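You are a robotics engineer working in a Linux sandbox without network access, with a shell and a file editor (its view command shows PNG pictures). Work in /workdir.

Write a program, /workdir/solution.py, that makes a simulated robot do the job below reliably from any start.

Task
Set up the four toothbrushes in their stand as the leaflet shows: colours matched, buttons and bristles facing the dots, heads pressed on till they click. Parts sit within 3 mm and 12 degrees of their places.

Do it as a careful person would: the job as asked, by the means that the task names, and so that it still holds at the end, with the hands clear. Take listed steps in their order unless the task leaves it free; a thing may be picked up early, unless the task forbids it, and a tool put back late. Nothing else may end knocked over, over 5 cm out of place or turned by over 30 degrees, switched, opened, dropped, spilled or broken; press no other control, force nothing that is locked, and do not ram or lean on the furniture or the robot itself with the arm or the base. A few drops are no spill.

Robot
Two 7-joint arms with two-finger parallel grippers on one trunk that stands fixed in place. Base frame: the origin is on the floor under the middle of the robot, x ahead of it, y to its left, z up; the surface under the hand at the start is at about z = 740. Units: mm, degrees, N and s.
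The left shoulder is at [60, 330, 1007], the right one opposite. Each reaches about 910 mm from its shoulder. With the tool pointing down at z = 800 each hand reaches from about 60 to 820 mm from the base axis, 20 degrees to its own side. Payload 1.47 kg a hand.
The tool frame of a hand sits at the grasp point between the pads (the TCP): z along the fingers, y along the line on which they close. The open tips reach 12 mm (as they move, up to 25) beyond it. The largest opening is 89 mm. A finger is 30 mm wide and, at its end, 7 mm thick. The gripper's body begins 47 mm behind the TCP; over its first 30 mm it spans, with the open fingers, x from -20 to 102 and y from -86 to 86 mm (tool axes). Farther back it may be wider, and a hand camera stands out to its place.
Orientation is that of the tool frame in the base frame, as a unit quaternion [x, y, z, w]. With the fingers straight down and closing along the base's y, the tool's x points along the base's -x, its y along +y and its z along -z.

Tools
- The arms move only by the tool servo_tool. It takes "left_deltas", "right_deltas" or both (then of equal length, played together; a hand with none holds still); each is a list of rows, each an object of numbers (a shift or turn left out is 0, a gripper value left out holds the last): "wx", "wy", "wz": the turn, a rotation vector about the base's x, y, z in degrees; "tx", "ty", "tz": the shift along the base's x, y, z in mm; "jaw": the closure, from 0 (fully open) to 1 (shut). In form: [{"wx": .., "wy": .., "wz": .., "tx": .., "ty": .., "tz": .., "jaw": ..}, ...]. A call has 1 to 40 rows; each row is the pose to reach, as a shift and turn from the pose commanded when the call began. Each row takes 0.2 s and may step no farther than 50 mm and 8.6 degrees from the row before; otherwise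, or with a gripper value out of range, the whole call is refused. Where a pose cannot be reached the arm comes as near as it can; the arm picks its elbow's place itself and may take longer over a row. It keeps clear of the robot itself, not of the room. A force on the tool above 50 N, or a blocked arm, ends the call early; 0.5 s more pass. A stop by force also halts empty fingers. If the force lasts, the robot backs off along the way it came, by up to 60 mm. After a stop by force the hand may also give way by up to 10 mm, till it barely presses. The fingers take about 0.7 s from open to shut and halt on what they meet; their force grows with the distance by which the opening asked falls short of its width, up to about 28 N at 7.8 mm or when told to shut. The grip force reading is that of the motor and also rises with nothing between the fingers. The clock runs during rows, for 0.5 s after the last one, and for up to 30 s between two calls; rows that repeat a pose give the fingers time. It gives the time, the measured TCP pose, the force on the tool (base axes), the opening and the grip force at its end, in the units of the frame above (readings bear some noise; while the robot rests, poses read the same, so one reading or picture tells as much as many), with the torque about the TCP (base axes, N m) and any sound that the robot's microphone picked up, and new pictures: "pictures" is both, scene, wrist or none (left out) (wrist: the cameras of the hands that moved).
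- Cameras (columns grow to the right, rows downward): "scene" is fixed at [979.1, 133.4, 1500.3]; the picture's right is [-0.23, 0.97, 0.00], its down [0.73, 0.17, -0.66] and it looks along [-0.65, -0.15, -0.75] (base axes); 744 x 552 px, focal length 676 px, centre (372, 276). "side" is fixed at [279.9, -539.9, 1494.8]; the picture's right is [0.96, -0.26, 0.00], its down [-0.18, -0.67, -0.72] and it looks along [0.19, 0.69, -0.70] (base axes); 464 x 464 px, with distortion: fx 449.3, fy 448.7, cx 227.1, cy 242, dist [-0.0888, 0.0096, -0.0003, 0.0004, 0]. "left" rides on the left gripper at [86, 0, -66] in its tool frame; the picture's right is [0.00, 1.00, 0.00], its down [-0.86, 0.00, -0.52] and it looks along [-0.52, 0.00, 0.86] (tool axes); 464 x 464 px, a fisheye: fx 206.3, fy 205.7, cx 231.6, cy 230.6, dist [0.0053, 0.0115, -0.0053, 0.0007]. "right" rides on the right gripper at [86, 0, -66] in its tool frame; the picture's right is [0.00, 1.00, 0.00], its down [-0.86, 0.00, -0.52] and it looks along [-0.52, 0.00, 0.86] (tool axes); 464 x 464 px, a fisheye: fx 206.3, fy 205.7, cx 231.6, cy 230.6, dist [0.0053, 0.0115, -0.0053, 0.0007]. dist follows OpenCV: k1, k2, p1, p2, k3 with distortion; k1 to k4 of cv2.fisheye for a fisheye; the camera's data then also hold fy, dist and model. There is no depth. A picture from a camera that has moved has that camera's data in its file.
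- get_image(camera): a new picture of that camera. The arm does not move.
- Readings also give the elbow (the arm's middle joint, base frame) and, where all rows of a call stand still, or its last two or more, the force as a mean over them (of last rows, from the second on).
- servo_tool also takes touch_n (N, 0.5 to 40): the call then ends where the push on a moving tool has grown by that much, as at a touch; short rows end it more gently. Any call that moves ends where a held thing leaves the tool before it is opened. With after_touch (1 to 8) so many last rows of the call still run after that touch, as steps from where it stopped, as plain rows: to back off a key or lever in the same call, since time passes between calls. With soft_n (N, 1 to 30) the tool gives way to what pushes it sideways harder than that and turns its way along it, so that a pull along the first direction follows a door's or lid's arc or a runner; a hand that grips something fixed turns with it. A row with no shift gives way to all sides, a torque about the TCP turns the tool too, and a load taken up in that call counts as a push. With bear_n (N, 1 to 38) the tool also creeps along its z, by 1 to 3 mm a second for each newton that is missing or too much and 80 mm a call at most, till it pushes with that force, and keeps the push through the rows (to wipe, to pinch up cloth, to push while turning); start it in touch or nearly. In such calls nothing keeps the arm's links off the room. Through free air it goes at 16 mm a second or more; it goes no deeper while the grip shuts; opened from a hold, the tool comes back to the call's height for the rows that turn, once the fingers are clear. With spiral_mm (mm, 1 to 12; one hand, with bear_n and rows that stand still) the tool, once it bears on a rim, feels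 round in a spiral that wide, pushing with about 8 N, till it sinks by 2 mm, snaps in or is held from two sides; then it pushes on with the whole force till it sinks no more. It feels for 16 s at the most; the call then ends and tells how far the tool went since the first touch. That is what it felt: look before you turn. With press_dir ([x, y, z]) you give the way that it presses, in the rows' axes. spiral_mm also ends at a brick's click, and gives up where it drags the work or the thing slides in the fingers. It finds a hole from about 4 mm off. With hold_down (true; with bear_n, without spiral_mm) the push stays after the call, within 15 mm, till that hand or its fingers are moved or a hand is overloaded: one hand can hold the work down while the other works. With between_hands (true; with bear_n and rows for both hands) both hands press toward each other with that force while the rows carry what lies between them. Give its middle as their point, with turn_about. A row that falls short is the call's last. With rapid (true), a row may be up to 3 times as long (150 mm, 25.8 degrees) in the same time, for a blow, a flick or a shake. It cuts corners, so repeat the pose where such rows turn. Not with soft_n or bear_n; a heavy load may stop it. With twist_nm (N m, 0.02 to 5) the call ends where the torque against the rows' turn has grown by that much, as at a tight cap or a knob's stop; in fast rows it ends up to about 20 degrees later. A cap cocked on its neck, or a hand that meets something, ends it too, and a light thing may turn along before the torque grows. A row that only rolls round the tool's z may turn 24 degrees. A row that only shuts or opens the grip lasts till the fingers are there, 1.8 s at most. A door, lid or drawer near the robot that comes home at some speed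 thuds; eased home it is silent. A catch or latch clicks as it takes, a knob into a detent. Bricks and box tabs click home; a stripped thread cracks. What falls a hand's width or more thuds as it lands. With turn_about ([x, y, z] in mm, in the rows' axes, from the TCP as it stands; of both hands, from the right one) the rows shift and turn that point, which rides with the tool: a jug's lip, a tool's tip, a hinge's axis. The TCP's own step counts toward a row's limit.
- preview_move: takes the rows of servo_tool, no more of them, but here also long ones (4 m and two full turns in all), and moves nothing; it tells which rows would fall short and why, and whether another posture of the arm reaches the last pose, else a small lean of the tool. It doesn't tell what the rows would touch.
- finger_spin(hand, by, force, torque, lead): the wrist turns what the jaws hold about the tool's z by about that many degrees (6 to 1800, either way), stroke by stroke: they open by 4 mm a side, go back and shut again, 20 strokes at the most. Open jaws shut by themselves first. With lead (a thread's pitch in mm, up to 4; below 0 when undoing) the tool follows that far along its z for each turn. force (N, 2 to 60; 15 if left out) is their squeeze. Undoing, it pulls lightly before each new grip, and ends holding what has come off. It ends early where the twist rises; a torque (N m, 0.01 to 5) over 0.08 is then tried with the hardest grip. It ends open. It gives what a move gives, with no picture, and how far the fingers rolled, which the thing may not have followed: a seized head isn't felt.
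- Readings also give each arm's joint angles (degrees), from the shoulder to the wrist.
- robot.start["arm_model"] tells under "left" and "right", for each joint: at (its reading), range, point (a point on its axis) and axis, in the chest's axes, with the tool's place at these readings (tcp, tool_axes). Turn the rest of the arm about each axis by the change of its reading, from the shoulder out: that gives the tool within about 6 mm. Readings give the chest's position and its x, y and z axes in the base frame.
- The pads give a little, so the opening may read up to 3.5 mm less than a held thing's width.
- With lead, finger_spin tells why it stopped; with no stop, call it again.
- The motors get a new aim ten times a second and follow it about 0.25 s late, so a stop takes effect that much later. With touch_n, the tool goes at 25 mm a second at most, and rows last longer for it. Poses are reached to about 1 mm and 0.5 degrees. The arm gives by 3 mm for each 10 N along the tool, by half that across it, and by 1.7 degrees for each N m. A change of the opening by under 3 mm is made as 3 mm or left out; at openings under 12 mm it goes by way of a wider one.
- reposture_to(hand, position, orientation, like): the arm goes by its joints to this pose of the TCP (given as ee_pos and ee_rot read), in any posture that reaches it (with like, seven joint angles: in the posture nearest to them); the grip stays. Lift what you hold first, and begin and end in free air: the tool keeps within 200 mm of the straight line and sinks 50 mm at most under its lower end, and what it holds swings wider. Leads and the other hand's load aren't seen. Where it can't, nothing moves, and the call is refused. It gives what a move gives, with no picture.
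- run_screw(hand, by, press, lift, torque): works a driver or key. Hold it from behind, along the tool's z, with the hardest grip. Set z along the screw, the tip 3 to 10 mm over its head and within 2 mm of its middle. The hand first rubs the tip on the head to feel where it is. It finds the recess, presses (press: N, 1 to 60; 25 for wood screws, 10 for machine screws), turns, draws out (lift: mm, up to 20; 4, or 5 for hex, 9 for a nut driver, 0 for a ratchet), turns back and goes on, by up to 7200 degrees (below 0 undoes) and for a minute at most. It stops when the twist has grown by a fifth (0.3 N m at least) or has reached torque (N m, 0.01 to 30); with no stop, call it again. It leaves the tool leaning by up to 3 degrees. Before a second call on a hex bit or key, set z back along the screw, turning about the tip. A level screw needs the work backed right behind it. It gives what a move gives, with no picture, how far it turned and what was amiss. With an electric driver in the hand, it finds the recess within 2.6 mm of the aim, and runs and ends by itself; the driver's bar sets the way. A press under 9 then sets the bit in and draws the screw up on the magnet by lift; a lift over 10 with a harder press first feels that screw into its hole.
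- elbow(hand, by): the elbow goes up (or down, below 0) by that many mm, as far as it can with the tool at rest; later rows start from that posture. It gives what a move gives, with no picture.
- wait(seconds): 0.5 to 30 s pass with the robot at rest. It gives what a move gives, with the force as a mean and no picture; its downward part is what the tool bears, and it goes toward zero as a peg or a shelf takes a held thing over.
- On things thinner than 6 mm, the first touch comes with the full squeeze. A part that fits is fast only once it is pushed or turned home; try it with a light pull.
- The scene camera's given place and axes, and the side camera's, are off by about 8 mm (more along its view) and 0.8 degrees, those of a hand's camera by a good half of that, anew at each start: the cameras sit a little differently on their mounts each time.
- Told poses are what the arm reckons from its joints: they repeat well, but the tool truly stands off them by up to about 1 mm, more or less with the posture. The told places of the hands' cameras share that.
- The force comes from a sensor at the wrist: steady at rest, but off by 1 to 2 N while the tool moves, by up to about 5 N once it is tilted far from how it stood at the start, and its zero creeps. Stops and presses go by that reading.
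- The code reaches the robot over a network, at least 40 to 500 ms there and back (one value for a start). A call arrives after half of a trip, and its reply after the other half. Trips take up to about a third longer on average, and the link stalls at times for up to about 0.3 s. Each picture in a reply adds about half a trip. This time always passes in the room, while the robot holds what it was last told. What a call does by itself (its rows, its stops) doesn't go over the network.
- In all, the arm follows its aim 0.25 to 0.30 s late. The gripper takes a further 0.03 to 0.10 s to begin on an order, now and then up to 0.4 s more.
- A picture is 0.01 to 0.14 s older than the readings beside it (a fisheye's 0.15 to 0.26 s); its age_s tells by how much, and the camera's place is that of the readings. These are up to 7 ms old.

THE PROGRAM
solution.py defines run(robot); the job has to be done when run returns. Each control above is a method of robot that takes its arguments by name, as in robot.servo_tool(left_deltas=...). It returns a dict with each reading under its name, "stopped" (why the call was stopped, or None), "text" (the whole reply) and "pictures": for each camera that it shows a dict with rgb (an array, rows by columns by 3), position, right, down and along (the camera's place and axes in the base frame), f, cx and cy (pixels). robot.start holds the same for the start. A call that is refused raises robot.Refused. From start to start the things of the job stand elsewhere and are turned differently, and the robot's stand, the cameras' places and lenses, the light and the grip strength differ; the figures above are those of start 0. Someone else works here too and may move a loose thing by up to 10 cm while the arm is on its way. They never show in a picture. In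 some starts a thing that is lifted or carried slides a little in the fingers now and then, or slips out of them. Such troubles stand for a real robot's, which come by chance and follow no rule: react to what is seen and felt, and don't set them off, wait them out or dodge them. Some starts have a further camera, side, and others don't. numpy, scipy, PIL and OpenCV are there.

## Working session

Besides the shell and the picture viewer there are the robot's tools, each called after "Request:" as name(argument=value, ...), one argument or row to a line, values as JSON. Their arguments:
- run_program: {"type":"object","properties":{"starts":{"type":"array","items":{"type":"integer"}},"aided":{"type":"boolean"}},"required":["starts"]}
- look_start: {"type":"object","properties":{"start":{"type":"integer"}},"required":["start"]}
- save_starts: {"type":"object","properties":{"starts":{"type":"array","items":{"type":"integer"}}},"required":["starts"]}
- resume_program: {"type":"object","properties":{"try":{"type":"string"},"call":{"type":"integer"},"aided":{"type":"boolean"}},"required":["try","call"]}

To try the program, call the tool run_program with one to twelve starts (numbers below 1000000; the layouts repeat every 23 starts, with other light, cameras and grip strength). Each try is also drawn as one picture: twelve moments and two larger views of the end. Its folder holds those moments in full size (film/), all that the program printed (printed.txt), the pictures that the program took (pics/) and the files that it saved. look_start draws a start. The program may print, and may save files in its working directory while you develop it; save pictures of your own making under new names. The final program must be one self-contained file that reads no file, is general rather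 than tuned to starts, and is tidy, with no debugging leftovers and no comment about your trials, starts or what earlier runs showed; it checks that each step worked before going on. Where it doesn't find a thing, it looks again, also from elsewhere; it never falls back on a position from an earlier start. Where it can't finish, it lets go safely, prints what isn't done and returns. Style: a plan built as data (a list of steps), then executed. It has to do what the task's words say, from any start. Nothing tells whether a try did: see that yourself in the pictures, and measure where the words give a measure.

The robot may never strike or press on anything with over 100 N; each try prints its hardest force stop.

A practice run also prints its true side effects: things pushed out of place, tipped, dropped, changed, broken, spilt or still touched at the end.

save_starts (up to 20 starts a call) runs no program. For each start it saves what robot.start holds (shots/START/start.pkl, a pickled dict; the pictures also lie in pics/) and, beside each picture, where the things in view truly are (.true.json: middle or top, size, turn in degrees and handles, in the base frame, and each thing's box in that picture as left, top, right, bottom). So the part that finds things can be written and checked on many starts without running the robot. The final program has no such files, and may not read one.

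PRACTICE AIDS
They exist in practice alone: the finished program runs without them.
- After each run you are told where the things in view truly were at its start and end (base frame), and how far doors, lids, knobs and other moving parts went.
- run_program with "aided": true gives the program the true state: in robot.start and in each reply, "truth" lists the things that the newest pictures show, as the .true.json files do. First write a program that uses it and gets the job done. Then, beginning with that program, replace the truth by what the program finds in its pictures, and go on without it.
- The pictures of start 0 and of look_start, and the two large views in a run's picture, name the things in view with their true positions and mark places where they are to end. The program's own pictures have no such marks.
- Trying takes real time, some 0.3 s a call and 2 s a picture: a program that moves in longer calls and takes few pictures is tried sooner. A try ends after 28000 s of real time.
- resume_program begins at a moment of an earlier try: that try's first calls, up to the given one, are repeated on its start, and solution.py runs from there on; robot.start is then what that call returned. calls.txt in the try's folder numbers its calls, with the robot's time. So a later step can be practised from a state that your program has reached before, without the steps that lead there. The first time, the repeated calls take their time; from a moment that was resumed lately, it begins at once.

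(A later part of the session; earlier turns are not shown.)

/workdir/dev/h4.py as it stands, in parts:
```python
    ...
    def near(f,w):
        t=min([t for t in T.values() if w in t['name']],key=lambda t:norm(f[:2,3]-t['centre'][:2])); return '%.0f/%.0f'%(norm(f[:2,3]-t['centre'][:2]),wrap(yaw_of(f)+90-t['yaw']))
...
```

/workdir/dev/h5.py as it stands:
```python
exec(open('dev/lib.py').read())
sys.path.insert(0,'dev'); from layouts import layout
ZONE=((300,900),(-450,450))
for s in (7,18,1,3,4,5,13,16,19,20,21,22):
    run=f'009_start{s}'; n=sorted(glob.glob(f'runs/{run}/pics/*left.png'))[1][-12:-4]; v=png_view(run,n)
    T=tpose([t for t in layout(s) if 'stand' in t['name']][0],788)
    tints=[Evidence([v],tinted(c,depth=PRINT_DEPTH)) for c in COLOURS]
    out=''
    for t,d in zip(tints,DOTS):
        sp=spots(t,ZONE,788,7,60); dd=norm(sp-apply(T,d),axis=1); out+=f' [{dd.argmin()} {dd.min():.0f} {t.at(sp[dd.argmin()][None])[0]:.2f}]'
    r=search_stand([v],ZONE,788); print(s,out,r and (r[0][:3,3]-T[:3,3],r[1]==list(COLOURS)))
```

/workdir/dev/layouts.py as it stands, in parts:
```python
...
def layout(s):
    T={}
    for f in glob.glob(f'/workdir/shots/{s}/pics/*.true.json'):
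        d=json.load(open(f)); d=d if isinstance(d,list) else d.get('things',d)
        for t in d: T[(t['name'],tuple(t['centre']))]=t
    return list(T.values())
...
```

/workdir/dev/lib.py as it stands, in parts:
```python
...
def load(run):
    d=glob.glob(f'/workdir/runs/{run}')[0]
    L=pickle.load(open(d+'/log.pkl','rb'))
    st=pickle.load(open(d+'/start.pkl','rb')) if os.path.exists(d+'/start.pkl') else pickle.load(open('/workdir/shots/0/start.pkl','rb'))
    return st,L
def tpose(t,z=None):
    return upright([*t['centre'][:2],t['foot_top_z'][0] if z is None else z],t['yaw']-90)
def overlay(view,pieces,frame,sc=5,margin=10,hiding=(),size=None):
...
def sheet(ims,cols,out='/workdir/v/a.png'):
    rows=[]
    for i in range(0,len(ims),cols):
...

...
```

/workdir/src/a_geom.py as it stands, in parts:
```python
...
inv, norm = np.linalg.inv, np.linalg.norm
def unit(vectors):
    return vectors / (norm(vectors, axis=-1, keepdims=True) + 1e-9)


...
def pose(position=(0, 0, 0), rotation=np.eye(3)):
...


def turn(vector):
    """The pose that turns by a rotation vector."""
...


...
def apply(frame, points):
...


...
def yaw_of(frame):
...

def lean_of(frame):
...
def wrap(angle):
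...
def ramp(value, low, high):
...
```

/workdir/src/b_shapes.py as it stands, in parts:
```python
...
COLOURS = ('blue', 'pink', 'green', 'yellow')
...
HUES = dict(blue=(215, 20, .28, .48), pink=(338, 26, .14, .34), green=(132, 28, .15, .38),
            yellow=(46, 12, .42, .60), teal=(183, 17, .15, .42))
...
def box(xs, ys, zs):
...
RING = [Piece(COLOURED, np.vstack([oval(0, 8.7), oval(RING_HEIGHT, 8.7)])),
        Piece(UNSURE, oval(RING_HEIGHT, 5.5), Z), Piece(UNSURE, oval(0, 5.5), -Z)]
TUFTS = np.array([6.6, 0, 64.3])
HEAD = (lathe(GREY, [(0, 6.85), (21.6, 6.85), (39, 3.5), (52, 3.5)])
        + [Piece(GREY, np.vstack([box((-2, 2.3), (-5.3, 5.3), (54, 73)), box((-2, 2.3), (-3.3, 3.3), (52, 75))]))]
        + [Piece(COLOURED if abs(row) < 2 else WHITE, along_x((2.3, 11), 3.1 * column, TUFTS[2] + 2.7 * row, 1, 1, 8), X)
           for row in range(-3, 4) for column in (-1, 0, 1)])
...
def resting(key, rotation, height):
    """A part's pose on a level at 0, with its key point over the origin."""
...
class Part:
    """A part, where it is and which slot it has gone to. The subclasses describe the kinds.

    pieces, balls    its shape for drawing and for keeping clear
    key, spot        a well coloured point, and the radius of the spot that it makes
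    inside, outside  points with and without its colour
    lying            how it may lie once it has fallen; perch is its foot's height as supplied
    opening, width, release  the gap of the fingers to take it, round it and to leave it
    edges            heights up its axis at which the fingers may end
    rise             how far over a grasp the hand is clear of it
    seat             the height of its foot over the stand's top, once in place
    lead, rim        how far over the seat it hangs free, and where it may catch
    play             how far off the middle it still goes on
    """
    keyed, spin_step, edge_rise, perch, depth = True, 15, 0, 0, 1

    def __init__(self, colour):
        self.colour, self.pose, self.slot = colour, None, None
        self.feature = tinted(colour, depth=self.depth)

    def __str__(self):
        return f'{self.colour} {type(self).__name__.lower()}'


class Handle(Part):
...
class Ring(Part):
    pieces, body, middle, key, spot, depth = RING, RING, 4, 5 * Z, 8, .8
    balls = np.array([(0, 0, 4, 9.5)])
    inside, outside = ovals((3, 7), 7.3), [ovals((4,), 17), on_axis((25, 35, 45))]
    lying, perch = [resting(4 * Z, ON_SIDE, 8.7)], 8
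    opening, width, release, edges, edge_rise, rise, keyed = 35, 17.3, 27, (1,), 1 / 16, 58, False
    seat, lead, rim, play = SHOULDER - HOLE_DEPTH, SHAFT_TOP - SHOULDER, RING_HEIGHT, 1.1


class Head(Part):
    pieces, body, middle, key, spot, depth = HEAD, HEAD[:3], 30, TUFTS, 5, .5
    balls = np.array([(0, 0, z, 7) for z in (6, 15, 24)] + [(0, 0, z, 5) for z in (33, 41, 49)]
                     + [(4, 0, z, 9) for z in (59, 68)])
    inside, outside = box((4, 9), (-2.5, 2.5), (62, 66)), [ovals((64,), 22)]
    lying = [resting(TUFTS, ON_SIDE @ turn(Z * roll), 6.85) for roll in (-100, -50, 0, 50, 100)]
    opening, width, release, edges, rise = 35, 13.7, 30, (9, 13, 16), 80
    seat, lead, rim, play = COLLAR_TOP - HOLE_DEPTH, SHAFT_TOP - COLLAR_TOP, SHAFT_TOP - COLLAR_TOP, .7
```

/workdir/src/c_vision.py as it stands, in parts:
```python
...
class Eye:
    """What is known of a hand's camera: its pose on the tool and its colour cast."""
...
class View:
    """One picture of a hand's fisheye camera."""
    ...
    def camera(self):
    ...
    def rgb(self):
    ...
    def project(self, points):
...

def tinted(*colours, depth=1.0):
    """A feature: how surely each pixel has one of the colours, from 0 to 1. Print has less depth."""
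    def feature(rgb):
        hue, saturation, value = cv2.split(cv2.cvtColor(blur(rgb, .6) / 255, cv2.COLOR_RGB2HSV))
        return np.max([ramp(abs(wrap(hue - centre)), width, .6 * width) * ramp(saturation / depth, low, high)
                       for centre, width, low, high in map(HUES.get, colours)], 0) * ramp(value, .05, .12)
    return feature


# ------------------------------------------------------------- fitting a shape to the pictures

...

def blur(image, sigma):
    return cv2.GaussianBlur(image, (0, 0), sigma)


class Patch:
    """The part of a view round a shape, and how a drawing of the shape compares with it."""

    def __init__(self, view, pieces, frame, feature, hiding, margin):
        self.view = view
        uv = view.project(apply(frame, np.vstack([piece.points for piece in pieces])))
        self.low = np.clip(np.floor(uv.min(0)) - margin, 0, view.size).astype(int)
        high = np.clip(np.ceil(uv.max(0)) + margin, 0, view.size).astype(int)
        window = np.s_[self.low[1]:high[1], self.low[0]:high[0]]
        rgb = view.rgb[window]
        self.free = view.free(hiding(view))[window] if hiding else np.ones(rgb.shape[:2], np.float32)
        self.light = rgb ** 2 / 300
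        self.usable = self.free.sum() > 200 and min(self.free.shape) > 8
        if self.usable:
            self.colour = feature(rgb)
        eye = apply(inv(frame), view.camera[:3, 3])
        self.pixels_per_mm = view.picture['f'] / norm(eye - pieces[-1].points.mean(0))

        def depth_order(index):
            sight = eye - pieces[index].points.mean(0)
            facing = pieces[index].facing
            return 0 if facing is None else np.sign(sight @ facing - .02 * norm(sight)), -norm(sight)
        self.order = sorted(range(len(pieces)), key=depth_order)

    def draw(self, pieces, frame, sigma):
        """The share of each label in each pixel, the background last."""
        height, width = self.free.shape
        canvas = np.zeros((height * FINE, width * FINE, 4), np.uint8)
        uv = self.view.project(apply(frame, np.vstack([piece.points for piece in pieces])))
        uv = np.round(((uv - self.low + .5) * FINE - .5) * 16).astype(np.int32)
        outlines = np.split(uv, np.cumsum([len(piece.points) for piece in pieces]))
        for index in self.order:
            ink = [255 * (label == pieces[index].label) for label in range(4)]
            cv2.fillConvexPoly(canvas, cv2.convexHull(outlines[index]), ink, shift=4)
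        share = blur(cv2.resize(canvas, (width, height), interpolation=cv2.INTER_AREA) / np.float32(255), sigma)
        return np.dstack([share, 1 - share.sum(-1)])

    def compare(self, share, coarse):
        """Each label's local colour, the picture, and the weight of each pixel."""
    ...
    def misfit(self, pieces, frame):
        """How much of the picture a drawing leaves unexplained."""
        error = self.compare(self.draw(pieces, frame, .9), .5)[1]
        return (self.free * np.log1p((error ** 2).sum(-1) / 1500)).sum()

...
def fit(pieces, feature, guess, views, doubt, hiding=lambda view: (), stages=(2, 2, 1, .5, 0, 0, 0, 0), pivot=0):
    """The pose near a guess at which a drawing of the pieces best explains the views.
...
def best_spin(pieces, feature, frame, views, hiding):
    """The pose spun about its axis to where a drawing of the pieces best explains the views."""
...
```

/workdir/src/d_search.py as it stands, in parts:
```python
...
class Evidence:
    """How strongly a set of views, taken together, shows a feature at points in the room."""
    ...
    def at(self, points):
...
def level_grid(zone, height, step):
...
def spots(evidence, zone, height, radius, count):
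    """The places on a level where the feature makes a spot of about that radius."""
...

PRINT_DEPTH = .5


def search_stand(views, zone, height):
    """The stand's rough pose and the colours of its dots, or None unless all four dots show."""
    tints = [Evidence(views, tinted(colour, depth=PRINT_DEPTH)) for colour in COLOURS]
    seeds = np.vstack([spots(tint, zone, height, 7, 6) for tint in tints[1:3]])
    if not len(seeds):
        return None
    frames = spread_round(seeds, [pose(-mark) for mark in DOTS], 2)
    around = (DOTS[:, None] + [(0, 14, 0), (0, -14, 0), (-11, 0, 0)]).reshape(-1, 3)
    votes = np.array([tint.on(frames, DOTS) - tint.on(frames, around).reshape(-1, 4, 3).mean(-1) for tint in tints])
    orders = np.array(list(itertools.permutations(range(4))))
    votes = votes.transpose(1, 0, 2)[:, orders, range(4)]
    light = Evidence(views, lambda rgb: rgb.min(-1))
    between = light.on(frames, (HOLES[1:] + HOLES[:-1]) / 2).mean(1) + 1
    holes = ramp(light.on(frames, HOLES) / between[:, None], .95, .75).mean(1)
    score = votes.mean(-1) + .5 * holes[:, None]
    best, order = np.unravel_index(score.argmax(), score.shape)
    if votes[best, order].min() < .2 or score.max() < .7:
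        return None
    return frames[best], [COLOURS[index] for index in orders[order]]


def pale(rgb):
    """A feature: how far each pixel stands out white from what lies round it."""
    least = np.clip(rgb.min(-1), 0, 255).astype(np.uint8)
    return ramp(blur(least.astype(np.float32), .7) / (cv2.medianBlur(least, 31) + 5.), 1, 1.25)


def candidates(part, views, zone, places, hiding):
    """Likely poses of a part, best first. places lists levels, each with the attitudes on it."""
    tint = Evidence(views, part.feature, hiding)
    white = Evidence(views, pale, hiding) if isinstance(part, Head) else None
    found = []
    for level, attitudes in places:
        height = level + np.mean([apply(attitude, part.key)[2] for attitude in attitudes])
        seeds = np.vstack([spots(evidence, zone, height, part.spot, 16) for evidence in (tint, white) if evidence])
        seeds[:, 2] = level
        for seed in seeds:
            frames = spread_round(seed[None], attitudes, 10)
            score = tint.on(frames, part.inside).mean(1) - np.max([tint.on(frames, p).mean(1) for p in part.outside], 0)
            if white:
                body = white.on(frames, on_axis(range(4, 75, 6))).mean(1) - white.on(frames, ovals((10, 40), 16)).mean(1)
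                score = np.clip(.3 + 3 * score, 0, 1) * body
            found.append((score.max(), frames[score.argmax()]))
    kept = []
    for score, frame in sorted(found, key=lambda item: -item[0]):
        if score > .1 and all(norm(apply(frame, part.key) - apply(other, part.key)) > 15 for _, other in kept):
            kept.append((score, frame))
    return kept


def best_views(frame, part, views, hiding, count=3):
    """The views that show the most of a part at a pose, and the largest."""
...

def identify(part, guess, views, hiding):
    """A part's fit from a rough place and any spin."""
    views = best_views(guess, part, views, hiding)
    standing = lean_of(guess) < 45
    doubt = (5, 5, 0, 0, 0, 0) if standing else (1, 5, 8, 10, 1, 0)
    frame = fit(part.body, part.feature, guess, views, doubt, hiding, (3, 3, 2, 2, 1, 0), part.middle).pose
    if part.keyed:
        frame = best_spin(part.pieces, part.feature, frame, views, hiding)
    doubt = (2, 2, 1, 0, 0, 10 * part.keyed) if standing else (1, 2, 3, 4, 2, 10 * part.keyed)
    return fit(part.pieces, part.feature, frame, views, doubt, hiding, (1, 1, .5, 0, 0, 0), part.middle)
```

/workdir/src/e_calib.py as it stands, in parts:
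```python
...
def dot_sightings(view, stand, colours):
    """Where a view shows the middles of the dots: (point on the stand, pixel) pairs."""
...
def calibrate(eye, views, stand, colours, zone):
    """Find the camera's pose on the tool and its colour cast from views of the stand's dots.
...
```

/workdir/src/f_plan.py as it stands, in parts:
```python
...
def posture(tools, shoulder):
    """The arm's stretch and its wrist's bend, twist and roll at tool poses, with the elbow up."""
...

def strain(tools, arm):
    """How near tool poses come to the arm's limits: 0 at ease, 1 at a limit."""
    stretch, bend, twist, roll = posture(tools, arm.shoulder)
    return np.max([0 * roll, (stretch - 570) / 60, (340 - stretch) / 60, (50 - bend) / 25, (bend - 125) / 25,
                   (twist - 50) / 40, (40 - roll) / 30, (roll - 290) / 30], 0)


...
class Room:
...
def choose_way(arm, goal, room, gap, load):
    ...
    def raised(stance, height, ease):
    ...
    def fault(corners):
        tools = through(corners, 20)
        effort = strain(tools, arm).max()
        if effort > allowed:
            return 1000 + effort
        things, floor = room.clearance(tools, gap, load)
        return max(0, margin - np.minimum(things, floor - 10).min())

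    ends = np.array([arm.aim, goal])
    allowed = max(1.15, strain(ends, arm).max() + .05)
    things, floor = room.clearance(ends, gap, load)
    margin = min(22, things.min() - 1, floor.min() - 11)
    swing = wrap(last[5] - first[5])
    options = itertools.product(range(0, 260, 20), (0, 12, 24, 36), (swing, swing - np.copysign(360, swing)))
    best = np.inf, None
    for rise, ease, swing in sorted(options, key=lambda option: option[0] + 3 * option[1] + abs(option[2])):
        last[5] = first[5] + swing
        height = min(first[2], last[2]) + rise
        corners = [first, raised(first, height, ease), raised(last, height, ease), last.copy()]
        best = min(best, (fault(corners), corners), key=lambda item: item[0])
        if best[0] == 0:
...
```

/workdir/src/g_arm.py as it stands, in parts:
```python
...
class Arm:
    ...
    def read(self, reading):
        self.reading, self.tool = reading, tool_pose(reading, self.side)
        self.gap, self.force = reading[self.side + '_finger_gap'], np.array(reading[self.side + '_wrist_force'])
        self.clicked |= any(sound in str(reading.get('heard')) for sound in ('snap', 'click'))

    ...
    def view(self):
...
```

```bash
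cd /workdir && python3 - <<'EOF'
p='src/c_vision.py'; s=open(p).read()
a=s.index("def tinted("); b=s.index("# ------------------------------------------------------------- fitting")
s=s[:a]+'''def blur(image, sigma):
    return cv2.GaussianBlur(image, (0, 0), sigma)


def tinted(*colours, depth=1.0, slack=1.0):
    """A feature: how surely each pixel has one of the colours, from 0 to 1."""
    def feature(rgb):
        hue, saturation, value = cv2.split(cv2.cvtColor(blur(rgb, .6) / 255, cv2.COLOR_RGB2HSV))
        return np.max([ramp(abs(wrap(hue - centre)) / slack, width, .6 * width) * ramp(saturation / depth, low, high)
                       for centre, width, low, high in map(HUES.get, colours)], 0) * ramp(value, .05, .12)
    return feature


def printed(*colours):
    """A feature for marks printed on white: their colours against the lightest that is near."""
    tint = tinted(*colours, depth=.55, slack=1.8)
    return lambda rgb: tint(255 * rgb / (cv2.dilate(blur(rgb, 1), np.ones((25, 25), np.uint8)) + 5))


def pale(rgb):
    """A feature: how far each pixel stands out white from what lies round it."""
    least = np.clip(rgb.min(-1), 0, 255).astype(np.uint8)
    return ramp(blur(least.astype(np.float32), .7) / (cv2.medianBlur(least, 31) + 5.), 1, 1.25)


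'''+s[b:].replace('''def blur(image, sigma):
    return cv2.GaussianBlur(image, (0, 0), sigma)


''','')
open(p,'w').write(s)
p='src/d_search.py'; s=open(p).read()
a=s.index("def pale("); b=s.index("def candidates(")
s=s[:a]+s[b:]
s=s.replace("\n\nPRINT_DEPTH = .5\n","").replace("tinted(colour, depth=PRINT_DEPTH)","printed(colour)")
s=s.replace("seeds = np.vstack([spots(tint, zone, height, 7, 6) for tint in tints[1:3]])","seeds = np.vstack([spots(tint, zone, height, 7, 10) for tint in tints[:3]])")
open(p,'w').write(s)
p='src/e_calib.py'; s=open(p).read()
s=s.replace("tinted(colour, depth=PRINT_DEPTH)","printed(colour)"); open(p,'w').write(s)

p='src/f_plan.py'; s=open(p).read()
s=s.replace('''def strain(tools, arm):
    """How near tool poses come to the arm's limits: 0 at ease, 1 at a limit."""
    stretch, bend, twist, roll = posture(tools, arm.shoulder)
    return np.max([0 * roll, (stretch - 570) / 60, (340 - stretch) / 60, (50 - bend) / 25, (bend - 125) / 25,
                   (twist - 50) / 40, (40 - roll) / 30, (roll - 290) / 30], 0)''','''def strain(tools, arm, rolling=True):
    """How near tool poses come to the arm's limits: 0 at ease, 1 at a limit."""
    stretch, bend, twist, roll = posture(tools, arm.shoulder)
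    return np.max([0 * roll, (stretch - 570) / 60, (340 - stretch) / 60, (50 - bend) / 25, (bend - 125) / 25,
                   (twist - 50) / 40, rolling * (abs(roll - 165) - 125) / 30], 0)''')
s=s.replace("effort = strain(tools, arm).max()","effort = strain(tools, arm, rolling=False).max()").replace("strain(ends, arm).max()","strain(ends, arm, rolling=False).max()")
a=s.index("    swing = wrap(last[5] - first[5])"); 
s=s[:a]+'''    unwinding = arm.sign * (posture(goal, arm.shoulder)[3] - arm.roll)
    last[5] = first[5] + unwinding + wrap(last[5] - first[5] - unwinding)
    best = np.inf, None
    for rise, ease in sorted(itertools.product(range(0, 260, 20), (0, 12, 24, 36)), key=lambda way: way[0] + 3 * way[1]):
        height = min(first[2], last[2]) + rise
        corners = [first, raised(first, height, ease), raised(last, height, ease), last]
        best = min(best, (fault(corners), corners), key=lambda item: item[0])
        if best[0] == 0:
            break
    return best
'''
open(p,'w').write(s)
p='src/g_arm.py'; s=open(p).read()
s=s.replace("""        self.clicked |=""","""        self.roll = reading[self.side + '_joint angles'][6] + 180
        self.clicked |=""")
open(p,'w').write(s)
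EOF
sed -i 's/tinted(c,depth=PRINT_DEPTH)/printed(c)/' dev/h5.py; python3 dev/h5.py
cat > dev/h6.py <<'EOF'
exec(open('dev/lib.py').read())
ZONE=((300,900),(-450,450))
for s in sys.argv[1:]:
    run=f'009_start{s}'; st,L=load(run); cals={}
    T=tpose([t for _,o in L for t in o['truth'] if 'stand' in t['name']][0],788)
    for h in('left','right'):
        e=Eye(st,h); vs=[View(o,e) for t,o in L if h in o.get('pictures',{})]
        t0=time.time(); stand,cols=search_stand(vs[:1],ZONE,788); stand=calibrate(e,vs,stand,cols,ZONE); t0=time.time()-t0
        if stand is None: print(run,h,'FAILED'); continue
        R=[[p-v.project(apply(stand,d)) for d,p in dot_sightings(v,stand,cols)] for v in vs]
        print(run,h,stand[:3,3]-T[:3,3],round(wrap(yaw_of(stand)-yaw_of(T)),1),e.mount[:3,3],[len(r) for r in R],abs(np.vstack([r for r in R if r])).mean(0),e.gain,'%.1fs'%t0)
        cals[h]=(e.mount,stand,e.gain)
    pickle.dump(cals,open(f'runs/{run}/cal.pkl','wb'))
EOF
python3 dev/h6.py 1 3 4 5 13 > /tmp/a & python3 dev/h6.py 16 19 20 21 22 > /tmp/b; wait; cat /tmp/a /tmp/b
```

```text
7  [0 4 1.00] [6 4 1.00] [1 4 1.00] [4 5 0.93] (array([-0.39,  4.23,  0.  ]), True)
18  [0 7 1.00] [0 8 1.00] [0 9 1.00] [1 10 1.00] (array([-6.85, -1.96,  0.  ]), True)
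1  [0 10 1.00] [2 10 1.00] [0 10 1.00] [1 9 1.00] (array([-8.55, -7.32,  0.  ]), True)
3  [0 9 1.00] [0 9 1.00] [0 8 1.00] [4 10 1.00] (array([-3.33,  6.86,  0.  ]), True)
4  [0 3 1.00] [0 3 1.00] [0 2 1.00] [1 2 1.00] (array([-2., -2.,  0.]), True)
5  [0 6 1.00] [0 6 1.00] [0 5 1.00] [1 6 1.00] (array([1.96, 6.15, 0.  ]), True)
13  [0 4 1.00] [2 2 1.00] [0 1 1.00] [1 0 1.00] (array([-0.35, -1.67,  0.  ]), True)
16  [0 3 1.00] [1 5 1.00] [0 5 1.00] [1 5 1.00] (array([0.49, 2.21, 0.  ]), True)
19  [0 5 1.00] [1 6 1.00] [0 7 1.00] [2 6 1.00] (array([-5., -4.,  0.]), True)
20  [0 12 1.00] [1 13 1.00] [0 15 1.00] [18 18 1.00] (array([  5.9 , -14.21,   0.  ]), True)
21  [1 5 1.00] [1 4 1.00] [0 4 1.00] [1 3 1.00] (array([-3.57, -1.78,  0.  ]), True)
22  [0 3 1.00] [0 5 1.00] [0 4 1.00] [1 4 1.00] (array([ 4.04, -1.48,  0.  ]), True)
009_start1 left [-0.35  0.4  -0.42] 0.4 [ 82.26   3.69 -66.22] [4, 3, 4, 4, 4, 1] [0.07 0.06] [0.97 1.   1.03] 13.1s
009_start1 right [-0.71  0.4  -0.58] 0.4 [ 83.89  -0.28 -62.56] [3, 4, 4, 4, 2] [0.1  0.08] [1.01 1.   0.99] 10.3s
009_start3 left [-0.32 -1.35 -0.24] -0.4 [ 88.53  -4.5  -62.29] [4, 4, 4, 4, 4, 3] [0.09 0.13] [1.01 1.   0.99] 11.9s
009_start3 right [-0.74 -1.17 -0.69] -0.3 [ 92.4   -0.29 -72.63] [4, 4, 4, 4, 1] [0.07 0.06] [0.96 1.01 1.03] 9.8s
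009_start4 left [ 0.25  0.29 -0.27] 0.6 [ 87.23  -1.94 -71.86] [4, 4, 4, 4, 4, 4] [0.13 0.11] [0.98 1.01 1.01] 12.3s
009_start4 right [ 0.29 -0.38  0.28] 0.4 [ 89.21  -2.77 -70.46] [4, 4, 4, 4, 4] [0.14 0.09] [1. 1. 1.] 9.9s
009_start5 left [ 1.82  2.8  -1.82] 0.1 [ 87.16  -2.13 -64.43] [4, 4, 4, 4, 4, 4] [0.12 0.11] [0.95 1.   1.05] 12.3s
009_start5 right [-0.87  0.41 -0.37] -0.3 [ 86.21   1.17 -66.67] [4, 4, 4, 4, 4] [0.09 0.08] [0.98 1.   1.01] 9.7s
009_start13 left [-0.57 -0.64 -0.45] -0.5 [ 85.06   0.18 -63.23] [4, 4, 4, 4, 4, 1] [0.08 0.1 ] [0.98 1.01 1.  ] 12.1s
009_start13 right [ 0.06 -0.55 -0.29] -0.6 [ 91.85  -4.33 -62.1 ] [4, 4, 4, 4, 3] [0.12 0.13] [0.99 1.   1.01] 9.6s
009_start16 left [-0.11  0.01 -0.68] 0.4 [ 90.49  -3.62 -61.01] [4, 4, 4, 4, 4, 3] [0.06 0.06] [1.   0.99 1.01] 12.7s
009_start16 right [-0.8   0.75 -0.52] 0.4 [ 87.76  -3.67 -62.77] [4, 4, 4, 4, 1] [0.13 0.15] [0.96 1.01 1.03] 10.2s
009_start19 left [-0.5  -0.17 -0.59] -0.4 [ 81.72   2.45 -62.88] [4, 4, 4, 4, 4, 2] [0.06 0.07] [0.99 0.99 1.02] 12.4s
009_start19 right [0.06 1.69 1.37] -0.4 [ 84.46  -4.48 -58.38] [4, 4, 4, 4, 4] [0.1  0.18] [1.   1.   1.01] 10.6s
009_start20 left [ 0.29  0.13 -0.47] 0.0 [ 86.92   3.41 -58.86] [3, 4, 4, 4, 4, 3] [0.08 0.11] [1. 1. 1.] 12.8s
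009_start20 right [-0.96 -0.12 -1.07] -0.3 [ 82.75   0.39 -65.04] [4, 4, 4, 4, 4] [0.2  0.12] [0.96 1.   1.04] 10.3s
009_start21 left [-0.07 -0.5  -0.06] -0.1 [ 87.97   2.88 -69.54] [4, 4, 4, 4, 4, 1] [0.07 0.1 ] [0.99 1.01 1.  ] 11.3s
009_start21 right [-0.08  0.66 -0.47] -0.0 [ 83.64   0.93 -62.85] [4, 4, 4, 4, 1] [0.11 0.2 ] [1.01 1.   0.99] 10.4s
009_start22 left [-0.56 -0.42 -0.47] 0.0 [ 89.64   2.11 -67.93] [4, 4, 4, 4, 4, 4] [0.07 0.06] [0.96 1.   1.05] 12.1s
009_start22 right [-40.22  -4.2   -0.24] -179.9 [ 83.45   4.03 -63.76] [4, 4, 4, 4, 4] [0.09 0.08] [1.   0.99 1.01] 9.7s
```

```bash
cd /workdir && python3 - <<'EOF'
p='src/b_shapes.py'; s=open(p).read()
s=s.replace("RING, RING, 4, 5 * Z, 8, .8","RING, RING, 4, 5 * Z, 13, .8")
open(p,'w').write(s)
p='src/d_search.py'; s=open(p).read()
a=s.index("def identify(")
s=s[:a]+'''def identify(part, guess, views, hiding):
    """A part's fit from a rough place and any spin."""
    views = best_views(guess, part, views, hiding, 6)
    standing = lean_of(guess) < 45
    doubt = np.array((3, 3, 0, 0, 0, 0) if standing else (1, 4, 6, 10, 1, 0))
    frame = fit(part.body, part.feature, guess, views[-3:], doubt, hiding, part.stages, part.middle).pose
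    if part.keyed:
        frame = best_spin(part.pieces, part.feature, frame, views, hiding)
    doubt = doubt / 2 + (0, 0, .5, 0, 0, 8 * part.keyed)
    return fit(part.pieces, part.feature, frame, views[-3:], doubt, hiding, (1, .5, 0, 0), part.middle)

'''
open(p,'w').write(s)
p='src/b_shapes.py'; s=open(p).read()
s=s.replace("keyed, spin_step, edge_rise, perch, depth = True, 15, 0, 0, 1","keyed, spin_step, edge_rise, perch, depth, stages = True, 15, 0, 0, 1, (3, 2, 2, 1, 0)")
s=s.replace("HEAD, HEAD[:3], 30, TUFTS, 5, .5","HEAD, HEAD[:3], 30, TUFTS, 5, .5\n    stages = (0, 0, 0, 0)")
open(p,'w').write(s)
EOF
cat > dev/h4.py <<'EOF'
exec(open('dev/lib.py').read())
sys.path.insert(0,'dev'); from layouts import layout
ZONE=((300,900),(-450,450))
for s in sys.argv[1:]:
    run='009_start%s'%s; st,L=load(run); vs=[]; cals=pickle.load(open(f'runs/{run}/cal.pkl','rb'))
    for h in('right','left'):
        e=Eye(st,h); e.mount,stand,e.gain=cals[h]; vs+=[View(o,e) for t,o in L if h in o.get('pictures',{})]
    T=layout(int(s))
    def near(f,w):
        t=min([t for t in T if w in t['name']],key=lambda t:norm(f[:2,3]-t['centre'][:2])); return '%.0f/%.0f'%(norm(f[:2,3]-t['centre'][:2]),wrap(yaw_of(f)+90-t['yaw'])*('marker' not in w))
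    known=[apply(stand,box((-34,34),(y,y+52),(-36,0))) for y in(-104,-52,0,52)]; parts=[]
    print(run)
    for K,cs,w in((Handle,COLOURS,' tooth'),(Ring,COLOURS,' marker'),(Head,['teal'],'')):
        t0=time.time(); out='  '
        for c in cs:
            p=K(c); hid=lambda v:known
            r=candidates(p,vs,ZONE,[(752+K.perch,[resting(K.key,pose(),0)])],hid if K is Ring else lambda v:known[4:])
            for i,(sc,f) in enumerate(r[:1 if K is not Head else 5]):
                g=identify(p,f,vs,(lambda v:known[4:]))
                out+=' [%.2f %s m%.2f %s]'%(sc,near(f,c+w if w else 'head'),g.match,near(g.pose,c+w if w else 'head'))
                if i==0: p.pose=g.pose
            parts.append(p); out+=' %.2f|'%(r[1][0] if len(r)>1 else 0)
        known=known+[apply(p.pose,np.vstack([q.points for q in p.pieces])) for p in parts[-4:] if p.pose is not None]
        print(out,'%.1fs'%(time.time()-t0))
EOF
python3 dev/h4.py 1 3 4 5 13 > /tmp/a & python3 dev/h4.py 16 19 20 21 22 > /tmp/b; wait; cat /tmp/a /tmp/b
```

```text
009_start1
   [0.76 5/153 m0.92 1/-179] 0.43| [0.60 2/-112 m0.87 0/173] 0.46| [0.80 4/-112 m0.85 1/170] 0.40| [0.65 7/-172 m0.70 0/145] 0.33| 6.3s
   [0.23 9/-0 m0.75 3/-0] 0.11| [0.41 5/-0 m0.61 3/-0] 0.00| [0.20 6/-0 m0.69 2/-0] 0.00| [0.38 4/-0 m0.48 1/-0] 0.00| 1.7s
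   [0.55 2/-2 m0.73 2/0] [0.46 1/-37 m0.70 2/-5] [0.17 303/-7 m0.00 303/-156] [0.17 158/-32 m0.03 159/-77] [0.12 1/-47 m0.47 2/-5] 0.46| 4.4s
009_start3
   [0.56 3/158 m0.87 2/-173] 0.32| [0.75 2/-147 m0.94 1/3] 0.47| [0.77 4/-177 m0.86 1/176] 0.45| [0.65 6/-177 m0.90 1/0] 0.48| 6.6s
   [0.52 4/-0 m0.73 2/-0] 0.24| [0.64 4/-0 m0.82 1/-0] 0.15| [0.31 4/-0 m0.78 1/-0] 0.19| [0.67 2/-0 m0.69 1/-0] 0.00| 1.7s
   [0.25 2/-47 m0.05 2/-1] [0.23 4/-62 m0.37 4/-33] [0.17 3/-62 m0.27 2/-1] [0.17 1/-32 m0.68 3/2] [0.15 311/23 m0.00 309/168] 0.23| 4.7s
009_start4
   [0.53 2/155 m0.91 0/-178] 0.38| [0.76 2/-150 m0.92 1/-0] 0.46| [0.82 3/-180 m0.86 1/-175] 0.30| [0.68 3/170 m0.88 0/-1] 0.37| 6.0s
   [0.37 6/-0 m0.79 2/-0] 0.14| [0.74 5/-0 m0.83 2/-0] 0.12| [0.41 2/-0 m0.66 1/-0] 0.13| [0.55 5/-0 m0.73 1/-0] 0.12| 1.6s
   [0.40 2/-20 m0.62 2/-2] [0.37 1/-45 m0.22 3/1] [0.17 322/-65 m0.00 319/139] [0.16 320/-75 m0.00 323/-156] [0.12 2/-65 m0.49 3/3] 0.37| 4.2s
009_start5
   [0.59 2/154 m0.93 0/-1] 0.34| [0.66 1/-151 m0.94 2/1] 0.41| [0.79 3/-101 m0.90 3/1] 0.36| [0.65 3/179 m0.83 3/177] 0.34| 6.5s
   [0.41 5/-0 m0.82 5/-0] 0.16| [0.52 6/-0 m0.76 5/-0] 0.00| [0.26 3/-0 m0.62 4/-0] 0.00| [0.51 4/-0 m0.61 4/-0] 0.00| 1.6s
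   [0.58 1/-1 m0.64 2/-3] [0.51 1/-16 m0.54 2/-7] [0.32 1/-36 m0.58 3/-15] [0.16 3/-86 m0.09 5/-148] [0.13 306/-36 m0.00 301/150] 0.51| 4.6s
009_start13
   [0.53 3/153 m0.95 1/2] 0.34| [0.61 1/-152 m0.92 0/-1] 0.45| [0.67 2/178 m0.89 0/-176] 0.37| [0.71 1/128 m0.86 1/1] 0.29| 6.4s
   [0.44 4/-0 m0.83 1/-0] 0.20| [0.65 5/-0 m0.78 1/-0] 0.29| [0.21 4/-0 m0.75 1/-0] 0.19| [0.49 4/-0 m0.66 1/-0] 0.22| 1.5s
   [0.51 3/-2 m0.51 2/-0] [0.41 2/-47 m0.59 2/-3] [0.19 686/-2 m0.00 687/-137] [0.19 2/-57 m0.53 2/-10] [0.14 298/-17 m0.00 301/-179] 0.41| 4.2s
009_start16
   [0.58 2/153 m0.93 1/-2] 0.32| [0.55 4/-152 m0.77 0/-2] 0.39| [0.77 3/-172 m0.90 0/-2] 0.36| [0.65 2/-152 m0.70 1/-79] 0.39| 6.7s
   [0.39 6/-0 m0.72 3/-0] 0.15| [0.61 4/-0 m0.65 4/-0] 0.18| [0.41 4/-0 m0.73 2/-0] 0.16| [0.52 3/0 m0.58 1/0] 0.23| 1.6s
   [0.70 3/-22 m0.76 1/-14] [0.58 1/-47 m0.70 2/-1] [0.14 307/-57 m0.00 307/131] [0.13 3/-47 m0.42 2/-1] [0.12 308/-57 m0.00 305/158] 0.58| 4.4s
009_start19
   [0.52 2/154 m0.90 1/0] 0.39| [0.66 1/-151 m0.80 1/-1] 0.43| [0.78 5/-91 m0.90 1/-1] 0.38| [0.64 3/-151 m0.87 1/174] 0.33| 6.6s
   [0.42 7/-0 m0.76 2/-0] 0.18| [0.81 4/-0 m0.79 3/-0] 0.00| [0.40 4/-0 m0.59 3/-0] 0.00| [0.68 4/-0 m0.80 1/-0] 0.00| 1.8s
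   [0.50 1/-36 m0.61 2/-2] [0.42 3/-31 m0.68 2/-1] [0.27 3/-16 m0.61 3/-3] [0.23 2/-16 m0.72 2/2] [0.18 317/-31 m0.00 320/-111] 0.42| 4.6s
009_start20
   [0.52 5/154 m0.94 0/-1] 0.34| [0.52 6/-151 m0.86 1/-3] 0.46| [0.72 4/179 m0.88 0/-175] 0.37| [0.70 2/179 m0.87 0/0] 0.40| 6.2s
   [0.44 5/-0 m0.70 3/-0] 0.20| [0.59 5/-0 m0.67 2/-0] 0.25| [0.32 3/0 m0.69 1/0] 0.17| [0.57 4/-0 m0.65 1/-0] 0.13| 1.5s
   [0.40 3/-11 m0.71 3/-2] [0.38 3/-56 m0.71 2/2] [0.25 682/-111 m-0.15 681/19] [0.18 303/-66 m0.00 303/145] [0.17 1/-36 m0.59 3/-17] 0.38| 4.3s
009_start21
   [0.51 2/155 m0.95 0/2] 0.35| [0.67 1/-150 m0.94 0/-1] 0.47| [0.73 2/-180 m0.89 1/-179] 0.39| [0.67 2/130 m0.84 1/-0] 0.36| 6.5s
   [0.63 4/-0 m0.82 2/-0] 0.24| [0.78 3/-0 m0.78 1/-0] 0.13| [0.39 3/-0 m0.83 1/-0] 0.17| [0.60 3/-0 m0.69 1/-0] 0.17| 1.7s
   [0.56 4/-20 m0.67 1/-1] [0.50 3/-45 m0.59 2/-3] [0.37 2/-35 m0.59 3/-9] [0.30 2/-35 m0.39 3/-10] [0.18 298/155 m0.00 298/126] 0.50| 4.7s
009_start22
   [0.62 4/150 m0.93 0/-1] 0.42| [0.74 1/-155 m0.93 0/-2] 0.45| [0.79 4/-175 m0.89 1/-176] 0.33| [0.58 6/-155 m0.88 1/-1] 0.39| 6.4s
   [0.46 6/-0 m0.79 2/-0] 0.14| [0.68 4/-0 m0.74 1/-0] 0.13| [0.51 2/0 m0.72 1/0] 0.00| [0.66 4/-0 m0.73 0/-0] 0.00| 1.6s
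   [0.43 3/-15 m0.59 2/-2] [0.37 1/-40 m0.50 2/-4] [0.19 321/-10 m0.00 320/-92] [0.18 2/-60 m0.59 3/-7] [0.13 4/-50 m0.52 5/-61] 0.37| 4.3s
```

```bash
cd /workdir && cat > dev/h7.py <<'EOF'
exec(open('dev/lib.py').read())
sys.path.insert(0,'dev'); from layouts import layout
def prep(s):
    run='009_start%s'%s; st,L=load(run); vs=[]; cals=pickle.load(open(f'runs/{run}/cal.pkl','rb'))
    for h in('right','left'):
        e=Eye(st,h); e.mount,stand,e.gain=cals[h]; vs+=[View(o,e) for t,o in L if h in o.get('pictures',{})]
    return vs,layout(s),stand
if __name__=='__main__':
  ims=[]
  for s,c in((1,'blue'),(3,'green'),(21,'green')):
    vs,T,_=prep(s); t=tpose([t for t in T if c+' tooth' in t['name']][0]); p=Handle(c)
    bv=best_views(t,p,vs,lambda v:(),6)
    for v in bv:
        P=Patch(v,p.pieces,t,p.feature,lambda v:(),24); print(round(P.misfit(p.pieces,t)),round(P.misfit(p.pieces,t@turn(Z*180))),end=' | ')
        ims.append(overlay(v,p.pieces,t,size=260))
    print()
  sheet(ims,6)
EOF
python3 dev/h7.py
```

```text
843 1211 | 687 981 | 1158 1526 | 582 703 | 816 1033 | 1335 1336 | 
968 1154 | 859 859 | 1181 1448 | 2098 2552 | 1080 1327 | 1096 1096 | 
801 803 | 776 780 | 1361 1823 | 897 899 | 806 1063 | 1009 1170 | 
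```

View /workdir/v/a.png

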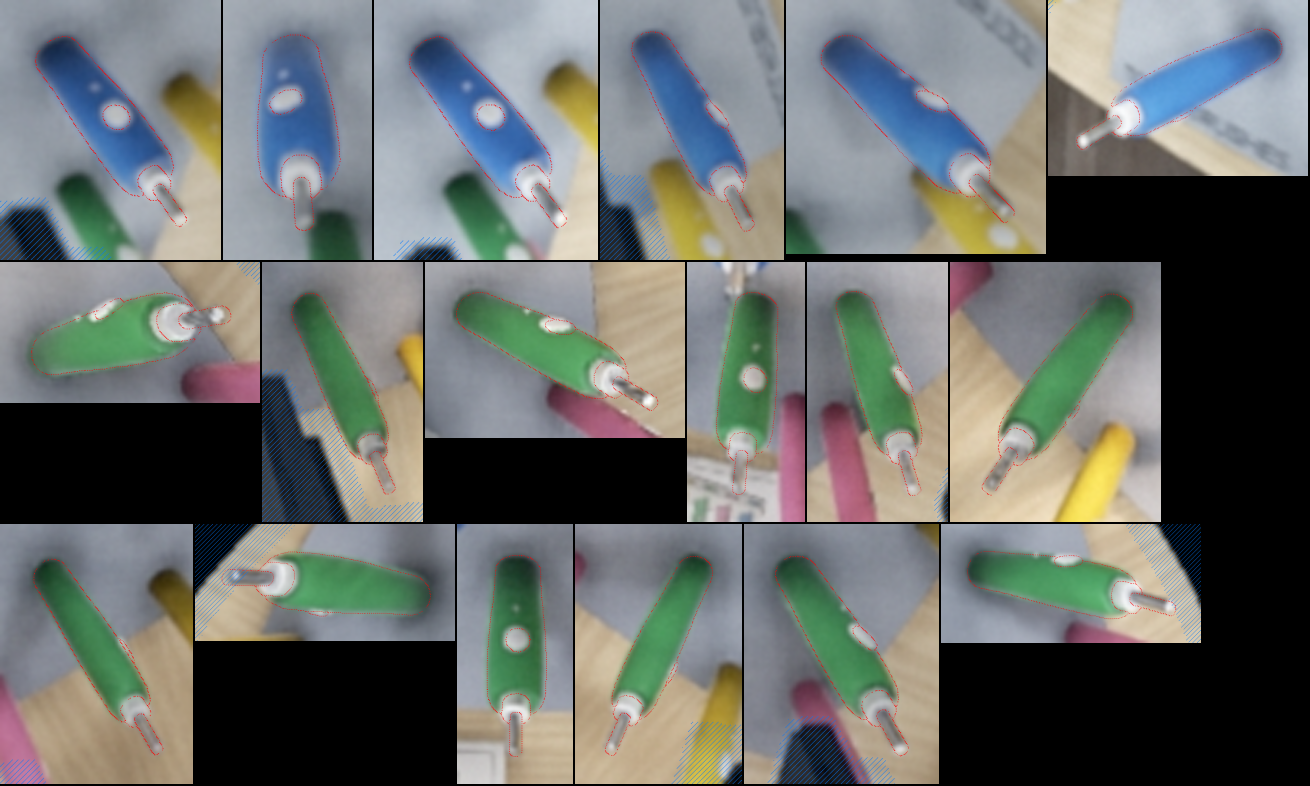

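```bash
cd /workdir && python3 - <<'EOF'
p='src/c_vision.py'; s=open(p).read()
a=s.index("        eye = apply(inv(frame), view.camera[:3, 3])"); b=s.index("    def draw(")
s=s[:a]+'''        self.pixels_per_mm = view.picture['f'] / norm(view.camera[:3, 3] - apply(frame, pieces[-1].points[0]))
        self.order = self.back_to_front(pieces, frame)

    def back_to_front(self, pieces, frame):
        sights = apply(inv(frame), self.view.camera[:3, 3]) - [piece.points.mean(0) for piece in pieces]
        facing = [0 if piece.facing is None else np.sign(sight @ piece.facing - .02)
                  for piece, sight in zip(pieces, unit(sights))]
        return np.lexsort((-norm(sights, axis=1), facing))

'''+s[b:]
s=s.replace('''        error = self.compare(self.draw(pieces, frame, .9), .5)[1]''','''        self.order = self.back_to_front(pieces, frame)
        error = self.compare(self.draw(pieces, frame, .9), .5)[1]''')
open(p,'w').write(s)
EOF
cat > dev/h8.py <<'EOF'
exec(open('dev/h7.py').read().split('if __name__')[0])
ZONE=((380,820),(-330,150)); ims=[]
for s in (1,3,4,20):
    vs,T,stand=prep(s); P=Evidence(vs,pale); g=lambda E,z:E.at(level_grid(ZONE,z,1.4))
    G=lambda a:np.dstack([np.clip(a,0,1)*255]*3).astype(np.uint8)
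    ims+=[G(g(Evidence(vs,tinted('teal',depth=.5)),816)*3),G(g(Evidence(vs,tinted('teal',depth=.3,slack=1.5)),816)*3),G(g(P,818)),G(np.mean([g(P,z) for z in range(760,827,8)],0))]
sheet(ims,4)
EOF
python3 dev/h8.py
```

```text
(no output)
```

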